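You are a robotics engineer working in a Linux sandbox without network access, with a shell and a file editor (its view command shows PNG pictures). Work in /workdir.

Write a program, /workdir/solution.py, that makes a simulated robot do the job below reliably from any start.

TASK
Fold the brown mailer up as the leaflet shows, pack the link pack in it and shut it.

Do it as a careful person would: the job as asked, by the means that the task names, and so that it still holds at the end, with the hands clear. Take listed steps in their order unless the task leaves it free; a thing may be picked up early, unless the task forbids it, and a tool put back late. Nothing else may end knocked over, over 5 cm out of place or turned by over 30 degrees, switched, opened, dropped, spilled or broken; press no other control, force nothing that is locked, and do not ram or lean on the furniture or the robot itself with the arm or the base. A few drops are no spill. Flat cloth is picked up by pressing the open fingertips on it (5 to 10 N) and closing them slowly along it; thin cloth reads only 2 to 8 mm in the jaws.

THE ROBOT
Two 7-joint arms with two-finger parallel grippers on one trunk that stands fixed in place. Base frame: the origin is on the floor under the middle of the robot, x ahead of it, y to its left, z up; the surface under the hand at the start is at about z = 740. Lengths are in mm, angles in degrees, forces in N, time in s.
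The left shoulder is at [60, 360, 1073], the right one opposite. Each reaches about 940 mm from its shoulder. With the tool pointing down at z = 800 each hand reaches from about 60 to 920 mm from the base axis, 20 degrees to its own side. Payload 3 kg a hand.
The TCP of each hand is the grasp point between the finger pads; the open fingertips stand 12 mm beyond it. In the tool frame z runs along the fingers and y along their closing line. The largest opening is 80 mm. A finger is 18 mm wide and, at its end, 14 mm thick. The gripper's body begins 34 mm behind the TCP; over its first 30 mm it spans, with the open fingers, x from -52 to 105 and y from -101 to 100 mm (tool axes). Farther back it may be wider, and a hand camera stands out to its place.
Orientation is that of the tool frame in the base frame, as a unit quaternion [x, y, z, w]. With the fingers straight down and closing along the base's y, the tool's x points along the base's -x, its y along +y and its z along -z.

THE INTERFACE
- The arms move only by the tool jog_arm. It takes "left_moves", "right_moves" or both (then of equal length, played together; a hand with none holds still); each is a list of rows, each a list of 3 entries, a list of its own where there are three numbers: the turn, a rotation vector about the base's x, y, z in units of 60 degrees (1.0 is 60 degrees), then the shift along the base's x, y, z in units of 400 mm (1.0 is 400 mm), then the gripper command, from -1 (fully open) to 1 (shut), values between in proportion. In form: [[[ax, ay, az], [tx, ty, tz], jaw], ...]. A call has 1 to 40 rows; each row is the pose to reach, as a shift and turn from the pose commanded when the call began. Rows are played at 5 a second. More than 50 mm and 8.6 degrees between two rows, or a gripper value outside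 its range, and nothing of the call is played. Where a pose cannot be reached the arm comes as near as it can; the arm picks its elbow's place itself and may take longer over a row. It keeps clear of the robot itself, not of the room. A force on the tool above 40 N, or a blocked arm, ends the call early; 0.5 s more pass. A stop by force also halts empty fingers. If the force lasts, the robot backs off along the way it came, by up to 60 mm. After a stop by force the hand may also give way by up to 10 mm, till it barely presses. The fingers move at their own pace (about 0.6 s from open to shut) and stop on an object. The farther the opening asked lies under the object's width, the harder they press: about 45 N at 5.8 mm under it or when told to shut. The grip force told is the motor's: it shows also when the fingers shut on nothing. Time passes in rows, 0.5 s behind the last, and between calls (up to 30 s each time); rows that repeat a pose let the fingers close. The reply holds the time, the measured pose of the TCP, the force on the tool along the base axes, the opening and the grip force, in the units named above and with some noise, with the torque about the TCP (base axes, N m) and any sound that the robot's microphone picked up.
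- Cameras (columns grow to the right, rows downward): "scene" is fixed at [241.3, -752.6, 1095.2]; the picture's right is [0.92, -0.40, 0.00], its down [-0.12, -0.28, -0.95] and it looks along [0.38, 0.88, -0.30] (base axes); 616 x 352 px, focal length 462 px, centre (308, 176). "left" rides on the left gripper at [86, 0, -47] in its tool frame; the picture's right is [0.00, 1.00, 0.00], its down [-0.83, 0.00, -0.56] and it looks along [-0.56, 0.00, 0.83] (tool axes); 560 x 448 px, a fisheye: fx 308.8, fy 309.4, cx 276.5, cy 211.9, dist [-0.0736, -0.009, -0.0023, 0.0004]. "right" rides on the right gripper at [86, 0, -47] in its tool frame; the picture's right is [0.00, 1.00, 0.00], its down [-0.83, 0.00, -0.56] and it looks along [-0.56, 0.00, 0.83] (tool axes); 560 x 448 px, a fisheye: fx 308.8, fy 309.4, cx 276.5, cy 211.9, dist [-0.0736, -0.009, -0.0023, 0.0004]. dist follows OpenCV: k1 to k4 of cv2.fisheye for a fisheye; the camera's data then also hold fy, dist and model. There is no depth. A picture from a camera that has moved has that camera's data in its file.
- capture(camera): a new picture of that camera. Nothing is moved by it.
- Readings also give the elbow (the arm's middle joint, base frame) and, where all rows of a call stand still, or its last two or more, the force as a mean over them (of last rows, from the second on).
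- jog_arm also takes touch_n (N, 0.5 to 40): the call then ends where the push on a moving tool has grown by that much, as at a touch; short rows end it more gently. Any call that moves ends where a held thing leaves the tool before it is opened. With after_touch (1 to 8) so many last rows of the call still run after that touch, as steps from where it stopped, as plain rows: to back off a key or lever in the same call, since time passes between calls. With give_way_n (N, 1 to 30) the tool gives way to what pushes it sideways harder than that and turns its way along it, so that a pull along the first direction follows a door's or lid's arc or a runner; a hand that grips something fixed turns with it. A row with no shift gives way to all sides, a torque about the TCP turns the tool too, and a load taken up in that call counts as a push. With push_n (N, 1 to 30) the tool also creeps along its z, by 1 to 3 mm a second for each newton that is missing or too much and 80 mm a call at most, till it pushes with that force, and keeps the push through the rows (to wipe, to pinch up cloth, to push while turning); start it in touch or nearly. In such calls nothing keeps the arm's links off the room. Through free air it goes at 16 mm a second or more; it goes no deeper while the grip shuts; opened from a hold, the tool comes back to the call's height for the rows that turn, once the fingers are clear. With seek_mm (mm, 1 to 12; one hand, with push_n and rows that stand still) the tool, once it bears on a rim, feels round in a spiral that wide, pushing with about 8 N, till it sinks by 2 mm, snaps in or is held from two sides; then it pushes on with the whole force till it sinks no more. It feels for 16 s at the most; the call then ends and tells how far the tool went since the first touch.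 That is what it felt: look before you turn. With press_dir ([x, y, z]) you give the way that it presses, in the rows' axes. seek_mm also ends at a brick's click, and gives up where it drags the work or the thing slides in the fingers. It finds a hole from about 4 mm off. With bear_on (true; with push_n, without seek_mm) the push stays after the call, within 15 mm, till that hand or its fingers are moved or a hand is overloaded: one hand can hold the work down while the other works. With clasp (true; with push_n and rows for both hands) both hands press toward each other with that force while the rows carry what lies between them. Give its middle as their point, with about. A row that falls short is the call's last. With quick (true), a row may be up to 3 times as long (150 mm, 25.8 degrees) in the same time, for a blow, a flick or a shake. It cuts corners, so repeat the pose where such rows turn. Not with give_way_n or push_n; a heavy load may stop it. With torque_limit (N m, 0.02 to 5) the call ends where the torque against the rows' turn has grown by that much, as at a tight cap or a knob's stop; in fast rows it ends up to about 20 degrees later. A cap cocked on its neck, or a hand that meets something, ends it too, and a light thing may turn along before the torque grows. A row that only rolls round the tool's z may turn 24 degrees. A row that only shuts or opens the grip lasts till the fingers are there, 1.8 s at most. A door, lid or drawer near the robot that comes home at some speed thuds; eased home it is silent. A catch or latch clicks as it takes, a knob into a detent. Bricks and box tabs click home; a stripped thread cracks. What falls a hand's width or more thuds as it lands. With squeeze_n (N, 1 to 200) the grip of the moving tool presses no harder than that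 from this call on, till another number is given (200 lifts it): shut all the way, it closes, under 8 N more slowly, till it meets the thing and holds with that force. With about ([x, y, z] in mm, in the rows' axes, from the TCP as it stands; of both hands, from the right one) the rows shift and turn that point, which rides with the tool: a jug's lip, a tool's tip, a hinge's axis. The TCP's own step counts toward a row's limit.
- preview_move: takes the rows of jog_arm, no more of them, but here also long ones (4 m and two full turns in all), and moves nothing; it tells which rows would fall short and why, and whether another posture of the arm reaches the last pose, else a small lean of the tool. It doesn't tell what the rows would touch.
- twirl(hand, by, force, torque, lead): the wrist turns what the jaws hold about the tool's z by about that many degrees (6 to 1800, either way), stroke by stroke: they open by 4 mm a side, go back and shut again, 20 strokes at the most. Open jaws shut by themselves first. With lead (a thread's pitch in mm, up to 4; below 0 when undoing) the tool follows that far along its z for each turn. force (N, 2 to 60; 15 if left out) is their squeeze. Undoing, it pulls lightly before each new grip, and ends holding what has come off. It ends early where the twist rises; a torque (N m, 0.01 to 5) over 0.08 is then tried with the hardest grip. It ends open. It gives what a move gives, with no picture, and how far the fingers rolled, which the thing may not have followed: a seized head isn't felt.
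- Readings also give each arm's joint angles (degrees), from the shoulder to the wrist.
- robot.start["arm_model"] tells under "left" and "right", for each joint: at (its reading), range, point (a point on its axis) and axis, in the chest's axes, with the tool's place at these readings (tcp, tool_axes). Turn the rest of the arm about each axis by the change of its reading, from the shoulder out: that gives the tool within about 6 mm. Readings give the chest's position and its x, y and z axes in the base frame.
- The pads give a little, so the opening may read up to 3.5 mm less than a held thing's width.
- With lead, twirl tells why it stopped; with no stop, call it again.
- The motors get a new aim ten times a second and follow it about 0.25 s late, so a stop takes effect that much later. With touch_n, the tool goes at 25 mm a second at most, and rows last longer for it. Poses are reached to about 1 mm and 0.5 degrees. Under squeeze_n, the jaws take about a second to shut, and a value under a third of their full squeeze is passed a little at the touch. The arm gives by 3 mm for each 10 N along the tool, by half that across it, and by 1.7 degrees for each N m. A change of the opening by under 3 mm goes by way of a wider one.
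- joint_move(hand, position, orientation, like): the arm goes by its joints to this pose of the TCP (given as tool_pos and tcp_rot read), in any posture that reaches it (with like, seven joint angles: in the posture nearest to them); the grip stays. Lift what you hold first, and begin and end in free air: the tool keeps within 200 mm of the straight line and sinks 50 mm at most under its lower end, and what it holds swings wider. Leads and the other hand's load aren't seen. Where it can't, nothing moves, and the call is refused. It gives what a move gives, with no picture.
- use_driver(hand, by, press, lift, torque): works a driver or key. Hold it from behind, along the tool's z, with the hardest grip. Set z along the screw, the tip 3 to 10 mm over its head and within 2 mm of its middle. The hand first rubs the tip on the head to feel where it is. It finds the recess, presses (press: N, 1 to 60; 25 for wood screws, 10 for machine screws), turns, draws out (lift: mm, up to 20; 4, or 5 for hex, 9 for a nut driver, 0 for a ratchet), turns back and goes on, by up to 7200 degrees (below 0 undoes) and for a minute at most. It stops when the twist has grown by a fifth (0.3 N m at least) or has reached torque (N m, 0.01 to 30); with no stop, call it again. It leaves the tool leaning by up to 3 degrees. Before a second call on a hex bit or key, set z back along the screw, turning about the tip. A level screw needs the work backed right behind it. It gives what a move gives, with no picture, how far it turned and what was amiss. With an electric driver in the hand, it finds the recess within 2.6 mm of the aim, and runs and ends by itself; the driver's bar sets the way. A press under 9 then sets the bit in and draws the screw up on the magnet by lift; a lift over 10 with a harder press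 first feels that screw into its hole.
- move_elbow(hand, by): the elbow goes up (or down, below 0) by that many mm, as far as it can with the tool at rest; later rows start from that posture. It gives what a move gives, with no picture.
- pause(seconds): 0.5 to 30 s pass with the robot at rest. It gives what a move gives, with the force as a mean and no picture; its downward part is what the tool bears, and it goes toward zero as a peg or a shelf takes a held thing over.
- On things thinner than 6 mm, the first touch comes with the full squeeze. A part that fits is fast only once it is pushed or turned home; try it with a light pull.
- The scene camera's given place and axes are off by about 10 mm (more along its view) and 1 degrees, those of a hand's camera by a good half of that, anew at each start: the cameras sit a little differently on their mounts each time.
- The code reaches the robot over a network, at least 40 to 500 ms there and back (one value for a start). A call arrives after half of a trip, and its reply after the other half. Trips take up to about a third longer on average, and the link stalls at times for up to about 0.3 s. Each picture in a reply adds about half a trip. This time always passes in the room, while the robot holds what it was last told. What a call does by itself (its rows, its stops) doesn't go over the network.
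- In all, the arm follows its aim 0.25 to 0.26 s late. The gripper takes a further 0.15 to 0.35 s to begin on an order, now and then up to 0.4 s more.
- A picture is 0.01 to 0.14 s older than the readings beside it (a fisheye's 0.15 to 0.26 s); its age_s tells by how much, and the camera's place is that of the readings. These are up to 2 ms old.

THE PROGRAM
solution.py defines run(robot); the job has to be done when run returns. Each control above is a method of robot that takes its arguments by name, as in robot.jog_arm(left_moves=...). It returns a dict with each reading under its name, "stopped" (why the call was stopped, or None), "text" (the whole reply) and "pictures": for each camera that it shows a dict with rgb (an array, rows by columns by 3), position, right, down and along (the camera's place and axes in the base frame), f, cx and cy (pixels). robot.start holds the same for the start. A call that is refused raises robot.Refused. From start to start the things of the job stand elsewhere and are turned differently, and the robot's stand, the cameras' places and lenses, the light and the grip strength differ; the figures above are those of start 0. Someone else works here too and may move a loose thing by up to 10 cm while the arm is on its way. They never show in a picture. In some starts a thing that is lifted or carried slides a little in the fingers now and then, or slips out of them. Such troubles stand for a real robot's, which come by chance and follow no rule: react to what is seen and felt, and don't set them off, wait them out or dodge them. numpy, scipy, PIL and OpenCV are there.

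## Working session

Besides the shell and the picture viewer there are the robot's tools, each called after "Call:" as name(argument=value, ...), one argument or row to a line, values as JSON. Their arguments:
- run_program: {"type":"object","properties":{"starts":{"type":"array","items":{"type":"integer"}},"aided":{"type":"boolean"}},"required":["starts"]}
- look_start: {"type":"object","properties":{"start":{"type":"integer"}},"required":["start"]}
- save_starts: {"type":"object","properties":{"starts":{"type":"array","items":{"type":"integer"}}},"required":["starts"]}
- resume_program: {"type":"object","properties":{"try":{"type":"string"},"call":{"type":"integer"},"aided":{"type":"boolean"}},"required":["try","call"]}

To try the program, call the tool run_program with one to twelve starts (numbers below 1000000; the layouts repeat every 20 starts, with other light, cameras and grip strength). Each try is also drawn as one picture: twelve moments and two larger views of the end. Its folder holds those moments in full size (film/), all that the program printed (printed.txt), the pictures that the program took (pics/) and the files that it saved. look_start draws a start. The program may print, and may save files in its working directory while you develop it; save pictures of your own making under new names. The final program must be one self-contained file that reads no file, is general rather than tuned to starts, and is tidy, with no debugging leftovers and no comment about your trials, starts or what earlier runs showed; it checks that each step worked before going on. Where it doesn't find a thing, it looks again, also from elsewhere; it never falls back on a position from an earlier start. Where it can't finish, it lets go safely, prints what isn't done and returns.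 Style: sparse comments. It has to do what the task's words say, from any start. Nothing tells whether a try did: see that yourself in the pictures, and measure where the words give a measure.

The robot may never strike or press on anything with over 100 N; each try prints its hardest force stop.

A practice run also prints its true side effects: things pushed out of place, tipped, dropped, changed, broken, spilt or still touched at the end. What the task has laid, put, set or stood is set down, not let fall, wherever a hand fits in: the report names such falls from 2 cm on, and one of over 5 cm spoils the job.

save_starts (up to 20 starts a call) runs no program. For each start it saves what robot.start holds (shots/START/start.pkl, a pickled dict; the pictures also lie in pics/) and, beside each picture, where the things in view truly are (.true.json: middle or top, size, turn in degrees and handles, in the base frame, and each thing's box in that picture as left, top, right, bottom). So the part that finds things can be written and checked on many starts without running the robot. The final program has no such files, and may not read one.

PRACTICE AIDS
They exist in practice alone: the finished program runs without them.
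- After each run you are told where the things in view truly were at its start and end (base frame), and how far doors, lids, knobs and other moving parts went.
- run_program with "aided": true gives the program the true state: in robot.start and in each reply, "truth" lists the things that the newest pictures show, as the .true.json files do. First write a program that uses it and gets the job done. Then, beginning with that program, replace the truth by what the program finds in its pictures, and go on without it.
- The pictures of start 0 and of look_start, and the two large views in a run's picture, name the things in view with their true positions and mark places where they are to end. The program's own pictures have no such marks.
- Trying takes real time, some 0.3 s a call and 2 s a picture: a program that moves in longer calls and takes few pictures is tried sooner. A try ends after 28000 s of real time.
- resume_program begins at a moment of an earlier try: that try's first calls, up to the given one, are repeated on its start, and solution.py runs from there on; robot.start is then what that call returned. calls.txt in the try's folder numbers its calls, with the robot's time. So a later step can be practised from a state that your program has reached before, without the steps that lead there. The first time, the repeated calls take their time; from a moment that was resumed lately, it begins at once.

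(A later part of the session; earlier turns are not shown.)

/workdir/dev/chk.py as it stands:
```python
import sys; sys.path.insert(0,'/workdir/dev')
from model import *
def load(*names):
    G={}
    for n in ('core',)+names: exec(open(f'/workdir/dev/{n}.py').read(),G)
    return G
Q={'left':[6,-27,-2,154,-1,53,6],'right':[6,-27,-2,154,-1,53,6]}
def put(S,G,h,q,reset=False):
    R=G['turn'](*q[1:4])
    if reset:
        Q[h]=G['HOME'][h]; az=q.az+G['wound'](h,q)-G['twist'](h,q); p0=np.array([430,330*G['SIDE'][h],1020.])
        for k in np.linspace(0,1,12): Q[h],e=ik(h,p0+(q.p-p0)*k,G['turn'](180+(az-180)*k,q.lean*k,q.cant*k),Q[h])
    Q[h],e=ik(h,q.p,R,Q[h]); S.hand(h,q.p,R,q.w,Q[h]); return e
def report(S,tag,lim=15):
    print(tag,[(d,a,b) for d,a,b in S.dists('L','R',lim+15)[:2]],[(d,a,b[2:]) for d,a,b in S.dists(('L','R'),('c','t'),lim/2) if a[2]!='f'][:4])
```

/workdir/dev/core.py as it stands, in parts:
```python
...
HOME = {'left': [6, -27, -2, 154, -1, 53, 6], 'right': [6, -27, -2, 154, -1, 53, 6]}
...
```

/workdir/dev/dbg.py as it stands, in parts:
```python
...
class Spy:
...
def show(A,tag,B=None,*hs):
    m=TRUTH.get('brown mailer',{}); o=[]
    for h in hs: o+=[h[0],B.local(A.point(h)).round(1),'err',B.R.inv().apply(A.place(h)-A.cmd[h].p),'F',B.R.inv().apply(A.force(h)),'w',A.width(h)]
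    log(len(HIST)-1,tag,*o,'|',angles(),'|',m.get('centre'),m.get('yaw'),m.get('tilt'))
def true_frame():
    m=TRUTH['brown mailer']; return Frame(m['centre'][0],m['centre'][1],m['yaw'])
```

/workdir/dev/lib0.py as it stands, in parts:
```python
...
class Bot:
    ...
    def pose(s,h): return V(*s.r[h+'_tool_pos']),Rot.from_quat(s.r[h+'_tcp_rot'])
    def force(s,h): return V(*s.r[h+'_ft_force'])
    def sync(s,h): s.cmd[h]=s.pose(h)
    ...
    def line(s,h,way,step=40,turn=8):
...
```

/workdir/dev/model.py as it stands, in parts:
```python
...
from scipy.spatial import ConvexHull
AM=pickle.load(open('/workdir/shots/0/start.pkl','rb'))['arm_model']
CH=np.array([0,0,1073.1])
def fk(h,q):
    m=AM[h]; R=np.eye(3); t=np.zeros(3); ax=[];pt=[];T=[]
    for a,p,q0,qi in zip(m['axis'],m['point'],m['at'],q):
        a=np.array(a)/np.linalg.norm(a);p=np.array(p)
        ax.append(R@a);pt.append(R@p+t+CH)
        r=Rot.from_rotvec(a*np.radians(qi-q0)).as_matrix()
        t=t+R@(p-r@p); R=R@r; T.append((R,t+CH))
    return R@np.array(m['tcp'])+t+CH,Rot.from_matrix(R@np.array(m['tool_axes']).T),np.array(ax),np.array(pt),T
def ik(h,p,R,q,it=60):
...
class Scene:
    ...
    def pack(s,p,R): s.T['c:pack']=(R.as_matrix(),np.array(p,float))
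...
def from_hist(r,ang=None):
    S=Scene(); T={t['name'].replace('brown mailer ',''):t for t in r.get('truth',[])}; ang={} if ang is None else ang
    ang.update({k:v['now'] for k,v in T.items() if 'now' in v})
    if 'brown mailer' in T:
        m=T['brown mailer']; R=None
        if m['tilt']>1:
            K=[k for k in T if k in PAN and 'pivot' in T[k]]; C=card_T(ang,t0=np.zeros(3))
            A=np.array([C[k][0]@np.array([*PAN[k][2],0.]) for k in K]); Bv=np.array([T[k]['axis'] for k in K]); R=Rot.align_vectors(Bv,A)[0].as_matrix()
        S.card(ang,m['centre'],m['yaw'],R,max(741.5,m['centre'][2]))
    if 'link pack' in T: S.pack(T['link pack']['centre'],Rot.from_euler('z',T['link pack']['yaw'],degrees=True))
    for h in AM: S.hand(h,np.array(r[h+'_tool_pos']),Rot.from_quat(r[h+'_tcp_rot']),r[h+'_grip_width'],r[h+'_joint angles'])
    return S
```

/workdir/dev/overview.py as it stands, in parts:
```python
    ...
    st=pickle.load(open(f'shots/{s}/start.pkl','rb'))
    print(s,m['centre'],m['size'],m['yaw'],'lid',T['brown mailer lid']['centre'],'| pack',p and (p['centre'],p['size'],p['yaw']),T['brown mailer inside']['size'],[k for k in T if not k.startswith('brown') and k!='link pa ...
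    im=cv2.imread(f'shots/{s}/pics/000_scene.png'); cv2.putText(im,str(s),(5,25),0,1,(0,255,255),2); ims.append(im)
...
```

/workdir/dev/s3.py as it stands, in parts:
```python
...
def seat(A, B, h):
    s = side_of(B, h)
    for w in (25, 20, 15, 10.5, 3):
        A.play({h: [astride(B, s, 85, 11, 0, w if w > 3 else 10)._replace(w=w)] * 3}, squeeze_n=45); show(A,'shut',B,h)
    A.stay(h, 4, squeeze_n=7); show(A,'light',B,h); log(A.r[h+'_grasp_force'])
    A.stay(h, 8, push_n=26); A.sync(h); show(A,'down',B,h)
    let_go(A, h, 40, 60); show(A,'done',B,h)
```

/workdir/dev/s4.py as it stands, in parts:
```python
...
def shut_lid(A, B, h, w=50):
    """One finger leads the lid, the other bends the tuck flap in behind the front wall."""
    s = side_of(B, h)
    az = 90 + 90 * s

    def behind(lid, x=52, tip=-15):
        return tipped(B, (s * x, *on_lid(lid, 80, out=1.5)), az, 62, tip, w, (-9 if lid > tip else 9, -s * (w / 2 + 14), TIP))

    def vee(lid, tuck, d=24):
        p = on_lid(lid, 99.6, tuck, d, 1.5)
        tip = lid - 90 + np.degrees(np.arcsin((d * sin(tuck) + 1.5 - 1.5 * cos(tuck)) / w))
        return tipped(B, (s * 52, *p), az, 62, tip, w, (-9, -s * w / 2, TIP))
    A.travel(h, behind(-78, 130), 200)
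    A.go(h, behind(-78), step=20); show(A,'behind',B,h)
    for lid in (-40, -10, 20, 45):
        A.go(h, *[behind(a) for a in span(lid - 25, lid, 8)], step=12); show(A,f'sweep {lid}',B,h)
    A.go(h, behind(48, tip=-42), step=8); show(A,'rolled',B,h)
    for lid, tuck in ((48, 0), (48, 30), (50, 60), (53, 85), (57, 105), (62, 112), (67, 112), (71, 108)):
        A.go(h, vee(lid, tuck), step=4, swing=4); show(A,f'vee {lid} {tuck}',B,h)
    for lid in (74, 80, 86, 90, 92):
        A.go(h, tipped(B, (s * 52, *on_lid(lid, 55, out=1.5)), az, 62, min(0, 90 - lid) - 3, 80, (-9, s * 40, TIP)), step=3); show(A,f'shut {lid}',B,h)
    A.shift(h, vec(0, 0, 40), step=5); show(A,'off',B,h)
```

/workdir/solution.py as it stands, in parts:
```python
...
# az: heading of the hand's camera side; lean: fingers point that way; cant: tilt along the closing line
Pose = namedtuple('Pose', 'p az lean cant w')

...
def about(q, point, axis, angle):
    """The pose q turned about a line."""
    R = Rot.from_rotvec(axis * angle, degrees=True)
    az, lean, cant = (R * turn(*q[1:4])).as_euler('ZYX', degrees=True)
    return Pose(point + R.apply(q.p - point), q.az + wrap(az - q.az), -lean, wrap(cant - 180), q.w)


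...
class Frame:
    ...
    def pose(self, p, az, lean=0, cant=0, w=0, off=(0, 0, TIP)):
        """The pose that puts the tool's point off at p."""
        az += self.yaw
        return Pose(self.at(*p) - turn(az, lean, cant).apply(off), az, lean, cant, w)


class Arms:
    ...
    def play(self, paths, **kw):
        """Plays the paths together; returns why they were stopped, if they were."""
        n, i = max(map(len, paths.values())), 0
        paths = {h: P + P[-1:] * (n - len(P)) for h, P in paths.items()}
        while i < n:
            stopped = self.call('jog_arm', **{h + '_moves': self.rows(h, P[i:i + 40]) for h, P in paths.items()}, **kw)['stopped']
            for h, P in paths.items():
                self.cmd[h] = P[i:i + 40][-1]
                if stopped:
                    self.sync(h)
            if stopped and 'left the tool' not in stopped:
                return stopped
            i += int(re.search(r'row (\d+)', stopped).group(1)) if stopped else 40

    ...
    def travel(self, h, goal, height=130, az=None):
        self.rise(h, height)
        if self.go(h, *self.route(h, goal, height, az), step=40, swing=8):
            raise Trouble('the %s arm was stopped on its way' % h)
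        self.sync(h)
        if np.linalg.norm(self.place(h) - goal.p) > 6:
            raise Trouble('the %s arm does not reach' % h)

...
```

View /workdir/dev/t.png

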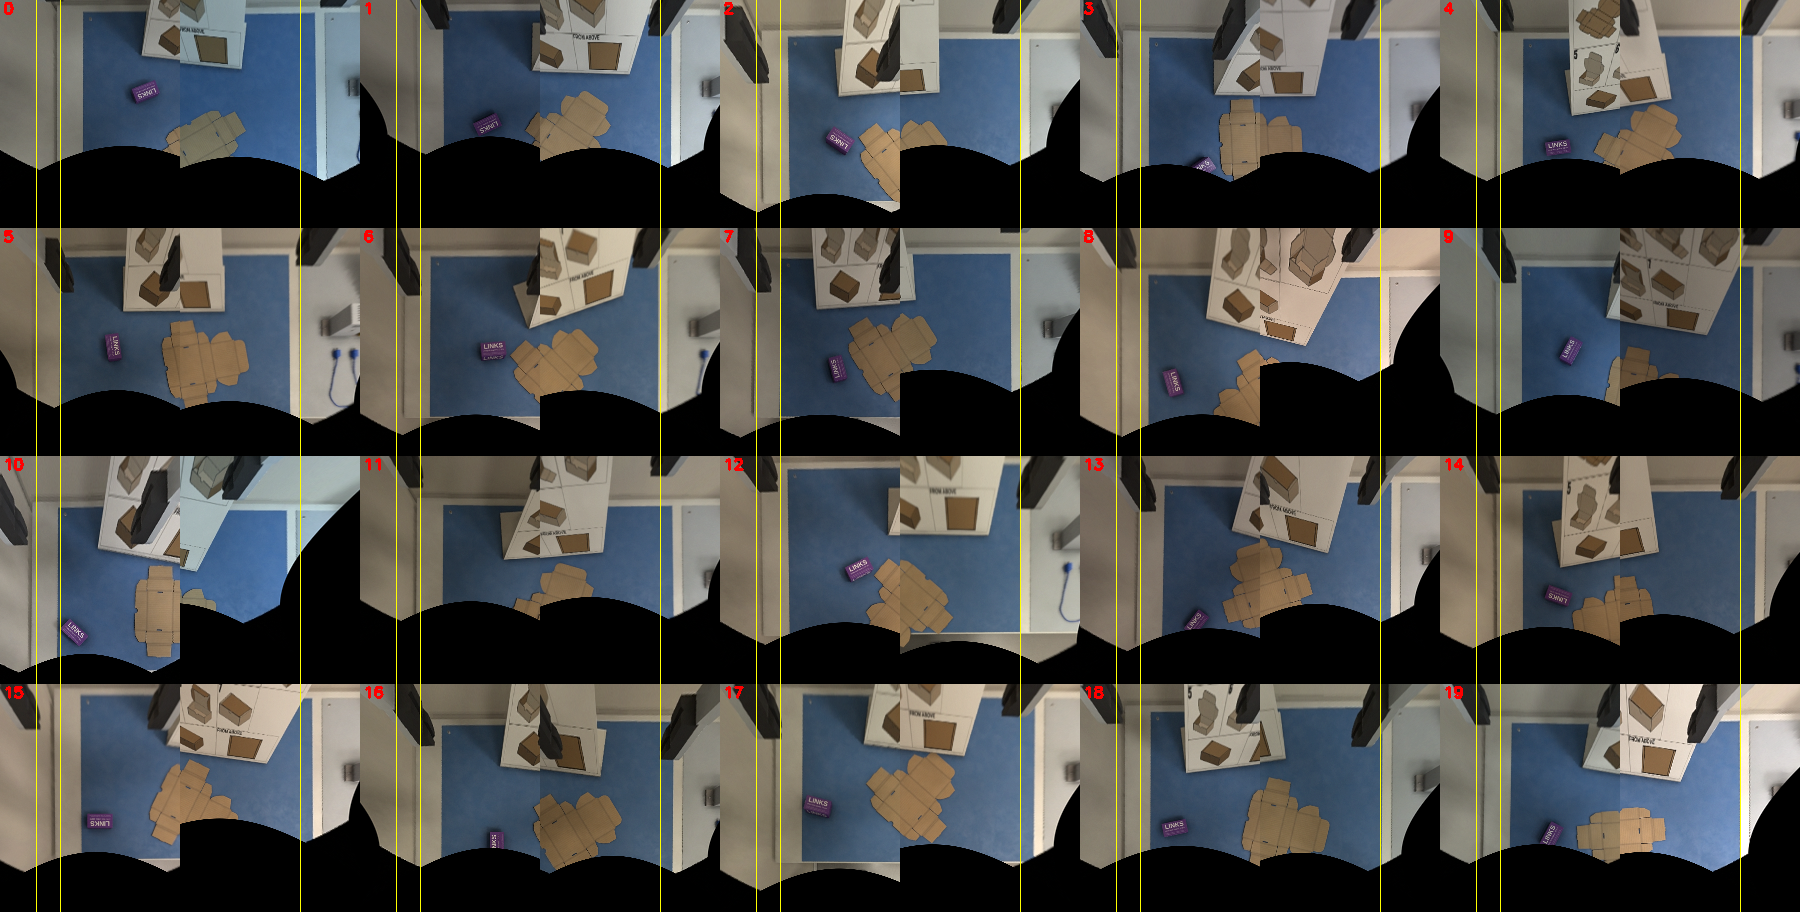

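```bash
cd /workdir
cd dev; cat > c3.py <<'E'
from model import *
import glob
print(AM['left']); 
E=[]
for run in ['040_start16','043_start16','045_start16']:
    H=pickle.load(open(f'../runs/{run}/hist.pkl','rb'))
    for i,r in enumerate(H):
        if i and r['tag']=='jog_arm' and not r.get('stopped'):
            o=H[i-1]
            for h in AM:
                rows=r['kw'].get(h+'_moves')
                if not rows: continue
                q=np.array(o[h+'_joint angles']); q1=np.array(r[h+'_joint angles'])
                if np.abs(q1-q).max()<12: continue
                for w in rows:
                    p=np.array(o[h+'_tool_pos'])+np.array(w[1])*400; R=Rot.from_rotvec(np.array(w[0])*60,degrees=True)*Rot.from_quat(o[h+'_tcp_rot'])
                    q,e=ik(h,p,R,q,15)
                print(run[:3],i,h[0],np.round(o[h+'_joint angles']).astype(int),q1.round().astype(int),'pred-real',(q-q1).round().astype(int)[[0,2,4]],'el',np.round(r[h+'_elbow']).astype(int)[1],int(fk(h,q)[3][3][1]), 'fk',np.linalg.norm(fk(h,q1)[0]-r[h+'_tool_pos']).round(1))
E
python3 c3.py | awk 'NR==1||NR%2==0' | cut -c1-1100
```

```text
{'at': [7.66, 5.22, 5.16, 111.32, -0.52, 63.49, 13.06], 'range': [[-164.0, 164.0], [-99.0, 99.0], [-164.0, 164.0], [6.0, 174.0], [-164.0, 164.0], [-33.0, 179.0], [-209.0, 119.0]], 'point': [[60.0, 360.0, 0.0], [60.0, 360.0, 0.0], [88.5, 356.2, 314.7], [168.6, 337.9, 307.2], [539.4, 252.8, 209.6], [539.4, 252.8, 209.6], [625.1, 233.0, 102.6]], 'axis': [[0.0, 0.0, -1.0], [0.1333, 0.9911, 0.0], [-0.0902, 0.0121, -0.9959], [0.2215, 0.9751, -0.0082], [-0.8718, 0.2018, 0.4464], [0.2255, 0.9742, 0.0], [0.0001, 0.0, 1.0]], 'slides': [False, False, False, False, False, False, False], 'tcp': [625.1, 233.0, 2.6], 'tool_axes': [[-1.0, -0.0005, 0.0001], [-0.0004, 1.0, 0.0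], [-0.0001, 0.0, -1.0]]}
040 3 r [  3  -9   5 144   1  45   7] [  5  30  13 133  53  44  27] pred-real [0 0 0] el -320 -320 fk 0.2
040 24 l [ 28  26  14 133 -15  24  -3] [ 31  33  10 131 -20  -3   1] pred-real [0 0 0] el 225 221 fk 0.3
040 33 r [  5  31  12 132  53  44  27] [  5   8  12 138  47  58  40] pred-real [0 0 0] el -334 -333 fk 0.9
040 39 l [ 37  34  10 123 -13  22 -92] [  24   35   18  122  -20   24 -122] pred-real [ 1 -1  1] el 238 235 fk 0.5
040 41 l [  24   35   18  122  -20   24 -122] [ -10   37   45  135  -12    4 -142] pred-real [0 0 1] el 340 340 fk 0.7
040 49 l [  22   27   21  124  -14   29 -126] [ 45  36   2 116  -2  28 -42] pred-real [0 0 0] el 179 178 fk 0.8
040 54 r [ -3  10  -3 146  66  57  29] [ -8  29  -2 138  73  62  14] pred-real [0 0 0] el -396 -393 fk 0.3
040 56 r [  1   6   5 147  79  59  32] [-10  32   1 137  77  72  12] pred-real [0 0 0] el -398 -398 fk 0.5
040 61 r [-10  32   1 137  77  72  12] [ -1  19  10 142  90  65  20] pred-real [0 0 0] el -348 -348 fk 0.4
040 69 r [  9  28  12 137  95  41  20] [ -3  30   7 138  88  64  12] pred-real [ 0 -1 -1] el -363 -362 fk 0.8
040 73 l [ 89  33 -23 136   1   9  70] [102  10 -38 140 -12  27  75] pred-real [ 2 -2  0] el 233 240 fk 0.4
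040 79 l [  34   44    2   96   18   59 -156] [  36   30   17  129   85    5 -125] pred-real [0 0 0] el 204 206 fk 0.6
040 92 r [ -9  37   2 127  76  70  18] [ -9  26   5 156  86  66   0] pred-real [0 0 0] el -386 -384 fk 0.4
040 103 r [-11  29   2 146  78  68   6] [ -3  44   6 112  79  66  27] pred-real [-1  1  0] el -366 -369 fk 1.0
040 110 l [  36   30   17  129   85    5 -125] [  57   27   -2  125  133    3 -171] pred-real [ 2 -2 -1] el 176 175 fk 0.4
040 125 r [  2  20   8 146  87  46  18] [ -6  24   0 145  75  52  14] pred-real [0 0 0] el -380 -382 fk 0.4
040 136 l [  28   23   23  136   74    6 -115] [ 33   6  16 143  50  16 -89] pred-real [ 1 -1  2] el 279 278 fk 0.4
040 139 r [ 13  20  13 143  68  19 -40] [ 26  20   2 144  44  14 -14] pred-real [0 0 0] el -274 -275 fk 0.7
043 2 r [ 48  18 -19 145  17  19  13] [ 52   0 -26 146   0  34  26] pred-real [ 2 -2  0] el -324 -324 fk 0.3
043 9 l [  6 -28  -2 155  -1  53   5] [  7  48  18 106  91  50  28] pred-real [ 0 -1  0] el 298 296 fk 0.4
043 32 l [  6  36  26 135 112  50   6] [13 55 20 94 91 44 33] pred-real [ 1 -1  1] el 262 261 fk 0.5
043 39 r [  69   23  -47  152   95   38 -155] [  75   14  -50  157  116   28 -178] pred-real [ 2 -1  1] el -256 -250 fk 0.7
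043 55 l [ 10  31  22 134 104  34  18] [  9  28  27 134  81  16 -47] pred-real [0 0 0] el 291 290 fk 0.6
043 65 r [  70   12  -52  156   82   32 -148] [  50  -18  -40  164   31   25 -107] pred-real [ 7 -8 -7] el -422 -441 fk 0.5
043 68 l [ 40  35  10 119  50  14   0] [ 56  36  -7 116  33  22  22] pred-real [0 0 0] el 155 156 fk 0.4
045 2 l [  6 -28  -2 154  -1  53   5] [ 32  34  16 112 -15  36  58] pred-real [-1  1 -1] el 214 213 fk 0.5
045 21 l [  6 -28  -1 154  -1  53   5] [  7  37  17 115  96  55  28] pred-real [0 0 0] el 306 302 fk 0.8
045 41 l [  5  16  22 129  97  55  37] [ 21  32  30  96 -14  50 -35] pred-real [-1  1  0] el 240 240 fk 0.6
045 48 r [  5 -28   0 154   0  53   4] [ -9  32   1 123  74  77  26] pred-real [0 0 0] el -400 -395 fk 0.9
045 77 l [ 12  29  29 102 -14  45 -44] [  7  13  15 151 -12  17  32] pred-real [-1  1 -1] el 322 322 fk 0.7
```

```bash
cd /workdir; cp dev/core.py dev/core_old.py
cat > dev/core.py <<'E'
import re
from collections import namedtuple

import cv2
import numpy as np
from scipy.spatial.transform import Rotation as Rot

TABLE = 740.0
TIP = 12.3
SIDE = {'left': 1, 'right': -1}
OTHER = {'left': 'right', 'right': 'left'}
OUTBOARD = {'left': 505, 'right': 700}

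# az: heading of the hand's camera side; lean: fingers point that way; cant: tilt along the closing line
Pose = namedtuple('Pose', 'p az lean cant w')


class Trouble(Exception):
    pass


def vec(*a):
    return np.array(a, float)


def sin(a):
    return np.sin(np.radians(a))


def cos(a):
    return np.cos(np.radians(a))


def wrap(a):
    return (a + 180) % 360 - 180


def span(a, b, step):
    return np.linspace(a, b, int(abs(b - a) / step + 0.999) + 1)


def turn(q):
    return Rot.from_euler('ZYX', [q.az, -q.lean, 180 + q.cant], degrees=True)


def posed(p, R, near, w):
    az, lean, cant = R.as_euler('ZYX', degrees=True)
    return Pose(p, near + wrap(az - near), -lean, wrap(cant - 180), w)


def mix(a, b, k):
    return Pose(*(u + (v - u) * k for u, v in zip(a[:4], b)), b.w)


def moved(q, d):
    return q._replace(p=q.p + d)


def raised(q, height):
    return moved(q, vec(0, 0, max(0, TABLE + height - q.p[2])))


def backed(q, by):
    return moved(q, turn(q).apply([0, 0, -by]))


def about(q, point, axis, angle):
    """The pose q turned about a line."""
    R = Rot.from_rotvec(axis * angle, degrees=True)
    return posed(point + R.apply(q.p - point), R * turn(q), q.az, q.w)


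def path(a, way, step=30, swing=7):
    out = []
    for b in way:
        b = b._replace(az=a.az + wrap(b.az - a.az))
        angle = np.linalg.norm(vec(*b[1:4]) - a[1:4])
        n = max(1, int(max(np.linalg.norm(b.p - a.p) / step, angle / swing) + 0.999))
        out += [mix(a, b, k / n) for k in range(1, n + 1)]
        a = b
    return out


class Frame:
    """Axes on the table; for the mailer x runs along its front and y toward the lid."""

    def __init__(self, x, y, yaw):
        self.c, self.yaw, self.R = vec(x, y, TABLE), yaw, Rot.from_euler('z', yaw, degrees=True)

    def at(self, *p):
        return self.c + self.R.apply(vec(*p))

    def dir(self, *d):
        return self.R.apply(vec(*d))

    def local(self, p):
        return (p - self.c) @ self.R.as_matrix()

    def pose(self, p, az, lean=0, cant=0, w=0, off=(0, 0, TIP)):
        """The pose that puts the tool's point off at p."""
        q = Pose(self.at(*p), az + self.yaw, lean, cant, w)
        return moved(q, -turn(q).apply(off))


class Room:
    """What the arms and the card have to keep clear of."""

    def __init__(self):
        self.edge, self.leaflet, self.pack = None, None, None

    def gap(self, p):
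        gap = np.full(p.shape[:-1], 1e3)
        if self.leaflet:
            x, y, z = np.moveaxis(self.leaflet.local(p), -1, 0)
            gap = np.max([z * cos(54) - y * sin(54), abs(x) - 215, z - 270], axis=0)
        if self.pack:
            gap = np.minimum(gap, np.linalg.norm(np.maximum(abs(self.pack.local(p)) - (48, 26, 30), 0), axis=-1))
        return gap


class Chain:
    """Kinematics of one arm, for many postures at once."""
    HAND = np.array([(0, 75, -65), (0, -75, -65), (0, 0, -65), (92, 0, -56), (0, 0, -140), (0, 0, -215)], float)
    RADII = vec(38, 38, 50, 22, 60, 62, 75, 85, 100)

    def __init__(self, h, start):
        m = start['arm_model'][h]
        chest, axes = vec(*start['chest position']), np.array(start['chest axes'])
        self.h, self.at = h, vec(*m['at'])
        self.points, self.tcp = chest + np.array(m['point']) @ axes, chest + vec(*m['tcp']) @ axes
        self.axes, self.tool = np.array(m['axis']) @ axes, (np.array(m['tool_axes']) @ axes).T
        self.low, self.high = np.array(m['range']).T

    def forward(self, q):
        R, t, axes, points = np.tile(np.eye(3), (len(q), 1, 1)), np.zeros((len(q), 3)), [], []
        for a, p, by in zip(self.axes, self.points, (q - self.at).T):
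            axes.append(R @ a)
            points.append(R @ p + t)
            R = R @ Rot.from_rotvec(np.outer(by, a), degrees=True).as_matrix()
            t = points[-1] - R @ p
        return R @ self.tcp + t, R @ self.tool, np.stack(axes, 1), np.stack(points, 1)

    def strain(self, q):
        return abs(2 * q - self.low - self.high) / (self.high - self.low)

    def solve(self, q, pose, rounds, free=1):
        """Least joint motion toward the pose, as the arm makes it in a jog; also gives what is left."""
        for _ in range(rounds):
            p, R, axes, points = self.forward(q)
            e = np.c_[(pose.p - p) / 300, (turn(pose) * Rot.from_matrix(R).inv()).as_rotvec()]
            left = np.linalg.norm(e, axis=1, keepdims=True)
            J = np.concatenate([np.cross(axes, p[:, None] - points) / 300, axes], 2)
            WJ = J * (free / (1 + 20 * self.strain(q) ** 12))[..., None]
            e = e * 0.4 / np.maximum(left, 0.4)
            step = WJ @ np.linalg.solve(J.transpose(0, 2, 1) @ WJ + 1e-4 * np.eye(6), e[..., None])
            q = np.clip(q + np.degrees(step[..., 0]), self.low, self.high)
        return q, left[:, 0]

    def balls(self, q):
        p, R, _, points = self.forward(q)
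        elbow, wrist = points[:, 3], points[:, 5]
        return np.concatenate([p[:, None] + self.HAND @ R.transpose(0, 2, 1), np.stack([wrist, (wrist + elbow) / 2, elbow], 1)], 1)

    def room_left(self, q, room):
        c = self.balls(q)
        return (np.minimum(room.gap(c), OUTBOARD[self.h] - c[..., 1] * SIDE[self.h]) - self.RADII).min(1)

    def cost(self, q, room):
        elbow = self.forward(q)[3][:, 3, 1] * SIDE[self.h]
        return ((self.strain(q) ** 8).sum(1) + (np.maximum(25 - q[:, 5], 0) / 25) ** 2 + ((elbow - 310) / 200) ** 2
                + np.maximum(3 - self.room_left(q, room), 0))

    def posture(self, way, room):
        """The posture at the first pose from which the whole way is easiest, with its cost and all postures on the way."""
        x, y = (way[0].p - self.points[0])[:2]
        bearing = -SIDE[self.h] * np.degrees(np.arctan2(y, x))
        q = np.array([(bearing - c, 25, c, 125, e, 45, g) for c in (-30, -15, 0, 15, 30, 45) for e in (-70, 0, 70) for g in (-150, -45, 60)])
        q, left = self.solve(q, way[0], 25, vec(1, 1, 0, 1, 1, 1, 1))
        cost, trail = self.cost(q, room) + 1e3 * left, [q]
        for pose in path(way[0], way[1:], 50, 14):
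            q, left = self.solve(q, pose, 4)
            cost = np.maximum(cost, self.cost(q, room) + 1e3 * left)
            trail.append(q)
        return cost.min(), np.array(trail)[:, cost.argmin()]


class Arms:
    def __init__(self, robot):
        self.robot, self.r, self.cmd, self.room, self.heard = robot, robot.start, {}, Room(), ''
        self.chain = {h: Chain(h, robot.start) for h in SIDE}
        for h in SIDE:
            self.sync(h)

    def place(self, h):
        return vec(*self.r[h + '_tool_pos'])

    def point(self, h, off=(0, 0, TIP)):
        return self.place(h) + Rot.from_quat(self.r[h + '_tcp_rot']).apply(off)

    def force(self, h):
        return vec(*self.r[h + '_ft_force'])

    def width(self, h):
        return self.r[h + '_grip_width']

    def joints(self, h):
        return vec(*self.r[h + '_joint angles'])

    def sync(self, h):
        old = self.cmd.get(h)
        w = old.w if old else 0 if self.r[h + '_grasp_force'] > 5 else self.width(h)
        self.cmd[h] = posed(self.place(h), Rot.from_quat(self.r[h + '_tcp_rot']), old.az if old else 180, w)

    def call(self, name, **kw):
        self.r = getattr(self.robot, name)(**kw)
        self.heard += ' '.join(re.findall(r'heard:.*', self.r['text']))
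        return self.r['stopped']

    def rows(self, h, poses):
        a = self.cmd[h]
        back, last, out = turn(a).inv(), np.zeros(3), []
        for b in poses:
            v = (turn(b) * back).as_rotvec(degrees=True)
            last = min(v, v * (1 - 360 / max(np.linalg.norm(v), 1e-6)), key=lambda u: np.linalg.norm(u - last))
            out.append([(last / 60).tolist(), ((b.p - a.p) / 400).tolist(), float(np.clip(1 - b.w / 40, -1, 1))])
        return out

    def play(self, h, poses, **kw):
        """Returns why the rows were stopped, if they were."""
        while poses:
            stopped = self.call('jog_arm', **{h + '_moves': self.rows(h, poses[:40])}, **kw)
            self.cmd[h] = poses[:40][-1]
            if stopped:
                self.sync(h)
                if 'left the tool' not in stopped:
                    return stopped
            poses = poses[int(re.search(r'row (\d+)', stopped).group(1)) if stopped else 40:]

    def go(self, h, *way, step=30, swing=7, **kw):
        return self.play(h, path(self.cmd[h], way, step, swing), **kw)

    def shift(self, h, d, **kw):
        return self.go(h, moved(self.cmd[h], d), **kw)

    def grip(self, h, w, **kw):
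        return self.play(h, [self.cmd[h]._replace(w=w)], **kw)

    def stay(self, h, n=3, **kw):
        return self.play(h, [self.cmd[h]] * n, **kw)

    def rise(self, h, height):
        if self.cmd[h].p[2] < TABLE + height - 1:
            self.go(h, raised(self.cmd[h], min(height, self.cmd[h].p[2] - TABLE + 15)), raised(self.cmd[h], height), step=40)
        self.sync(h)

    def fly(self, h, *way):
        """Goes by the joints to the first pose, in the posture that suits the rest."""
        cost, trail = self.chain[h].posture(way, self.room)
        if cost > 6:
            raise Trouble('the %s arm cannot reach' % h)
        if self.call('joint_move', hand=h, position=way[0].p.tolist(), orientation=turn(way[0]).as_quat().tolist(), like=trail[0].tolist()):
            raise Trouble('the %s arm was stopped on its way' % h)
        self.cmd[h] = way[0]._replace(w=self.cmd[h].w)
        self.sync(h)

    def travel(self, h, goal, *then, height=130):
        self.rise(h, height)
        self.fly(h, raised(goal, height), goal, *then)
        self.go(h, raised(goal, height), goal, step=40)

    def park(self, h, height=170):
        self.rise(h, height)
        self.fly(h, Pose(vec(430, 360 * SIDE[h] - 30, TABLE + 280), 180, 0, 0, 0))

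    def bear(self, h, force):
        self.shift(h, vec(0, 0, -15), touch_n=3, step=2)
        self.stay(h, 5, push_n=force, bear_on=True, press_dir=[0, 0, -1])
        self.sync(h)

    def let_go(self, h, w=36, back=45):
        self.grip(h, w)
        self.go(h, backed(self.cmd[h], back), step=15)
E
python3 - <<'E'
import pickle
s=pickle.load(open('/workdir/shots/0/start.pkl','rb')); print(list(s))
import re
t=open('/workdir/dev/s4.py').read()
t=t.replace("A.travel(h, behind(-78, 130), 200)","A.travel(h, behind(-78, 130), behind(-78), behind(45), vee(48, 0), vee(71, 108), height=200)")
open('/workdir/dev/s4.py','w').write(t)
E
cat > dev/e23.py <<'E'
def run(robot):
    A=Arms(Spy(robot)); A.robot.capture(camera='scene'); B=true_frame()
    shut_lid(A,B,'left'); A.robot.capture(camera='right'); A.robot.capture(camera='left'); A.park('left'); A.sync('right'); A.shift('right',vec(0,0,15),step=4); A.park('right'); A.robot.pause(seconds=5); A.robot.capture(camera='scene'); show(A,'end')
E
cat > dev/c4.py <<'E'
from chk import *
import time
G=load('s4'); globals().update(G)
st=pickle.load(open('../shots/0/start.pkl','rb')); C={h:Chain(h,st) for h in SIDE}; room=Room()
B=Frame(470,-90,-90)
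for h in SIDE:
    t=time.time(); c,T=C[h].posture([Pose(vec(430,360*SIDE[h]-30,TABLE+280),180,0,0,0)],room); print(c,T[0].round(),time.time()-t); home=T[0]
    s=-SIDE[h]
    t=time.time(); c,T=C[h].posture([B.pose((s*150,90,200),90+90*s,62),B.pose((s*150,90,60),90+90*s,62),B.pose((s*50,0,60),90+90*s,62)],room); print(c,T[0].round(),T[-1].round(),time.time()-t)
    q=home+np.linspace(0,1,7)[:,None]*(T[0]-home); print(C[h].forward(q)[0].round().tolist(),C[h].room_left(q,room).round())
E
cd dev; python3 c4.py
```

```text
['stopped', 'text', 'time', 'left_tool_pos', 'left_tcp_rot', 'left_ft_force', 'left_wrist_torque', 'left_grip_width', 'left_grasp_force', 'left_joint angles', 'left_elbow', 'right_tool_pos', 'right_tcp_rot', 'right_ft_force', 'right_wrist_torque', 'right_grip_width', 'right_grasp_force', 'right_joint angles', 'right_elbow', 'chest position', 'chest axes', 'pictures', 'arm_model']
0.123599729932324 [-10. -28.  15. 154.   9.  54.  -2.] 0.03473329544067383
0.048363283665927806 [  3.  16.  15. 128.  82.  54.  43.] [ 11.  33.  23. 127. 106.  42.  19.] 0.06076407432556152
[[430.0, 330.0, 1020.0], [451.0, 284.0, 1009.0], [472.0, 237.0, 998.0], [494.0, 192.0, 988.0], [515.0, 148.0, 977.0], [538.0, 108.0, 963.0], [560.0, 71.0, 946.0]] [62. 72. 66. 63. 64. 68. 75.]
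0.11891673961437302 [-20. -29.  15. 154.   9.  54. -12.] 0.038437604904174805
0.050063609534196175 [ 23.  15. -30. 130.  73.  77.  37.] [ 29.  26. -19. 140.  95.  68.  18.] 0.07449769973754883
[[430.0, -390.0, 1020.0], [443.0, -357.0, 1007.0], [458.0, -326.0, 995.0], [477.0, -299.0, 984.0], [500.0, -278.0, 971.0], [528.0, -262.0, 958.0], [560.0, -251.0, 946.0]] [197. 219. 214. 205. 199. 197. 197.]
```

```bash
cd /workdir; sed -i 's/((elbow - 310) \/ 200) \*\* 2/((elbow - 335 + 25 * SIDE[self.h]) \/ 200) ** 2/' dev/core.py; cat > dev/tmp.py <<'E'
def side_of(B, h):
    return -SIDE[h]
E
./mk core dbg tmp s4 e23
```

```text
(no output)
```

Call:
resume_program(
  try="045_start16",
  call=337,
  aided=true,
)

```text
start 16: the program ran to its end; ended at 691 s after 33 calls; force stops 0; side effects: none; picture: runs/047_start16/film.png
truly, at the start (base frame, mm): brown mailer middle [464.0, -106.0, 741.0], turned -148.0 degrees; link pack middle [446.0, 184.0, 755.0], turned -1.0 degrees; brown mailer inside top [466.0, -109.0, 743.0], turned -148.0 degrees; brown mailer right lid wing middle [468.0, -281.0, 741.0], turned to 0.0 degrees (shut 90.0, open 0.0); brown mailer tuck flap middle [580.0, -293.0, 741.0], turned to -0.0 degrees (shut 90.0, open 0.0); brown mailer lid middle [543.0, -233.0, 741.0], turned to -0.0 degrees (shut 90.0, open 0.0); brown mailer right back ear middle [416.0, -222.0, 741.0], turned to 0.0 degrees (shut 90.0, open 0.0); brown mailer back wall middle [504.0, -170.0, 741.0], turned to -0.0 degrees (shut 90.0, open 0.0); brown mailer left lid wing middle [619.0, -187.0, 741.0], turned to 0.0 degrees (shut 90.0, open 0.0); brown mailer right outer wall middle [373.0, -162.0, 741.0], turned to -0.0 degrees (shut 90.0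, open 0.0); brown mailer right wall top middle [350.0, -177.0, 741.0], turned to -0.0 degrees (shut 90.0, open 0.0); brown mailer left back ear middle [590.0, -115.0, 741.0], turned to 0.0 degrees (shut 90.0, open 0.0); brown mailer right inner wall middle [327.0, -191.0, 741.0], turned to 0.0 degrees (shut 90.0, open 0.0); brown mailer left front ear middle [512.0, 11.0, 741.0], turned to -0.0 degrees (shut 90.0, open 0.0); brown mailer left outer wall middle [556.0, -49.0, 741.0], turned to -0.0 degrees (shut 90.0, open 0.0); brown mailer right front ear middle [339.0, -96.0, 741.0], turned to -0.0 degrees (shut 90.0, open 0.0)
truly, at the end (base frame, mm): brown mailer middle [471.0, -90.0, 741.0], turned -90.0 degrees; link pack middle [471.0, -90.0, 758.0], turned -90.0 degrees; brown mailer right lid wing middle [473.0, -162.0, 813.0], turned to 90.2 degrees (shut 90.0, open 0.0); brown mailer right wall top middle [471.0, -170.0, 789.0], turned to 94.8 degrees (shut 90.0, open 0.0); brown mailer right outer wall middle [471.0, -174.0, 766.0], turned to 89.4 degrees (shut 90.0, open 0.0); brown mailer tuck flap middle [429.0, -90.0, 857.0], turned to 48.0 degrees (shut 90.0, open 0.0); brown mailer lid middle [486.0, -90.0, 824.0], turned to 44.5 degrees (shut 90.0, open 0.0); brown mailer front wall middle [418.0, -90.0, 765.0], turned to 86.2 degrees (shut 90.0, open 0.0); brown mailer back wall middle [522.0, -90.0, 766.0], turned to 91.6 degrees (shut 90.0, open 0.0); brown mailer left lid wing middle [473.0, -18.0, 813.0], turned to 89.9 degrees (shut 90.0, open 0.0); brown mailer left wall top middle [472.0, -10.0, 789.0], turned to 90.7 degrees (shut 90.0, open 0.0); brown mailer left outer wall middle [472.0, -6.0, 766.0], turned to 89.4 degrees (shut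 90.0, open 0.0); brown mailer left front ear middle [441.0, -10.0, 766.0], turned to 89.4 degrees (shut 90.0, open 0.0); brown mailer left inner wall middle [472.0, -14.0, 766.0], turned to 88.4 degrees (shut 90.0, open 0.0)
truly, parts that move: brown mailer right lid wing turns from 90 (shut) to 0 (open) degrees: 0 at the start, 0 to 90.3 on the way, 90.2 at the end; brown mailer tuck flap turns from 90 (shut) to 0 (open) degrees: -0 at the start, -0 to 109.5 on the way, 48 at the end; brown mailer lid turns from 90 (shut) to 0 (open) degrees: -0 at the start, -47.5 to 84.8 on the way, 44.5 at the end; brown mailer right back ear turns from 90 (shut) to 0 (open) degrees: 0 at the start, 0 to 89.6 on the way, 89.5 at the end; brown mailer back wall turns from 90 (shut) to 0 (open) degrees: -0 at the start, -0 to 91.6 on the way, 91.6 at the end; brown mailer left lid wing turns from 90 (shut) to 0 (open) degrees: 0 at the start, 0 to 90 on the way, 89.9 at the end; brown mailer right outer wall turns from 90 (shut) to 0 (open) degrees: -0 at the start, -0 to 90.2 on the way, 89.4 at the end; brown mailer right wall top turns from 90 (shut) to 0 (open) degrees: -0 at the start, -0 to 94.8 on the way, 94.8 at the end
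```

```bash
cd /workdir; ./lq | grep -v ' wing [0-9l r]'; ./clr - 16; tail -2 $(ls -d runs/*|tail -1)/calls.txt; ./mont - 'pics/*' 2 1
```

```text
5 behind l [-57.2,163.7,46.2] F [-0.2,-0.5,-0.3] w 49.6 | bw=90 fw=87 lW=90 l=-48 riw=84 rW=90 rwt=95 tf=56 | [471,-89,742] -90.0 0
6 sweep -40 l [-56.6,139,91] F [-1.3,1,0.3] w 49.6 | bw=90 fw=87 lW=90 l=-35 riw=84 rW=90 rwt=95 tf=56 | [471,-89,742] -90.0 0
7 sweep -10 l [-49.5,104.9,125] F [-1.3,0.5,-0.3] w 49.7 | bw=90 fw=87 lW=90 l=-8 rW=90 tf=56 | [471,-90,744] -90.0 2
8 sweep 20 l [-48.1,63.3,122.3] F [0.1,0.9,-0.4] w 49.7 | bw=91 fw=87 lW=90 l=20 rW=90 tf=56 | [471,-89,742] -90.0 0
9 sweep 45 l [-47.3,35.9,105] F [-1.7,0.6,-0.4] w 49.6 | bw=91 fw=87 lW=90 l=42 rW=90 tf=56 | [471,-89,742] -90.0 0
10 rolled l [-47.8,27.4,84.2] F [-0.8,0.5,1.6] w 49.7 | bw=92 fw=87 lW=90 l=45 rW=90 rwt=95 tf=56 | [471,-89,741] -90.0 0
11 vee 48 0 l [-47.1,-15.2,122.7] F [-0.4,0.1,1.3] w 49.6 | bw=92 fw=87 lW=90 l=45 rW=90 rwt=95 tf=56 | [471,-89,741] -90.0 0
12 vee 48 30 l [-47.8,-20.8,118.6] F [-0.8,1,1.1] w 49.7 | bw=92 fw=87 lW=90 l=45 riw=84 rW=90 rwt=95 tf=56 | [471,-89,741] -90.0 0
13 vee 50 60 l [-47.3,-22.7,108.6] F [0.3,-0,1.1] w 49.7 | bw=92 fw=87 lW=90 l=48 riw=84 rW=90 rwt=95 tf=61 | [471,-90,741] -90.0 0
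14 vee 53 85 l [-47.2,-19.8,98.2] F [0.1,-1.7,1.3] w 50.1 | bw=92 fw=87 lW=90 l=51 riw=84 rW=90 rwt=95 tf=86 | [471,-90,741] -90.0 0
15 vee 57 105 l [-47.1,-17.9,89] F [0.3,-3.9,1.9] w 50.2 | bw=92 fw=87 lW=90 l=55 riw=84 rW=90 rwt=95 tf=100 | [471,-90,741] -90.0 0
16 vee 62 112 l [-47.1,-17,81.2] F [-2.3,-3.5,2.8] w 50.5 | bw=92 fw=87 lW=90 l=60 riw=84 rW=90 rwt=95 tf=110 | [471,-90,741] -90.0 0
17 vee 67 112 l [-47.2,-19.8,75.5] F [1,-2.7,2.2] w 50.1 | bw=92 fw=87 lW=90 l=65 riw=84 rW=90 rwt=95 tf=108 | [471,-90,741] -90.0 0
18 vee 71 108 l [-47,-22.3,71.2] F [0.1,-2.7,1.4] w 50.0 | bw=92 fw=87 lW=90 l=69 riw=84 rW=90 rwt=95 tf=106 | [472,-90,741] -90.0 0
19 shut 74 l [-47.6,-41.2,77] F [0.3,0.3,2.4] w 80.0 | bw=92 fw=87 lW=90 l=71 riw=84 rW=90 rwt=95 tf=61 | [472,-90,741] -90.0 0
20 shut 80 l [-47.6,-41.8,71.2] F [-0.3,1.4,2.7] w 80.0 | bw=92 fw=87 lW=90 l=77 riw=84 rW=90 rwt=95 tf=61 | [472,-90,741] -90.0 0
21 shut 86 l [-47.2,-42.6,65.5] F [0,1.1,5.3] w 80.0 | bw=92 fw=87 lW=90 l=83 riw=84 rW=90 rwt=95 tf=54 | [472,-90,741] -90.0 0
22 shut 90 l [-47.1,-42.5,63.9] F [0.2,1,8.7] w 80.0 | bw=92 fw=86 lW=90 l=83 riw=84 rW=90 rwt=95 tf=43 | [472,-90,741] -90.0 0
23 shut 92 l [-47.2,-41.9,64.6] F [-1.5,-1.6,13.1] w 79.3 | bw=92 fw=86 lW=90 l=85 riw=84 rW=90 rwt=95 tf=38 | [472,-90,741] -90.0 0
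24 off l [-46.4,-42.6,100.7] F [-0.4,0.3,0.3] w 80.1 | bw=92 fw=86 lW=90 l=53 riw=84 rW=90 rwt=95 tf=48 | [472,-90,741] -90.0 0
33 end | bw=92 fw=86 lW=90 l=44 riw=84 rW=90 rwt=95 tf=48 | [471,-90,741] -90.0 0

369 690.4 s pause
370 690.7 s capture
/workdir/runs/047_start16 5
```

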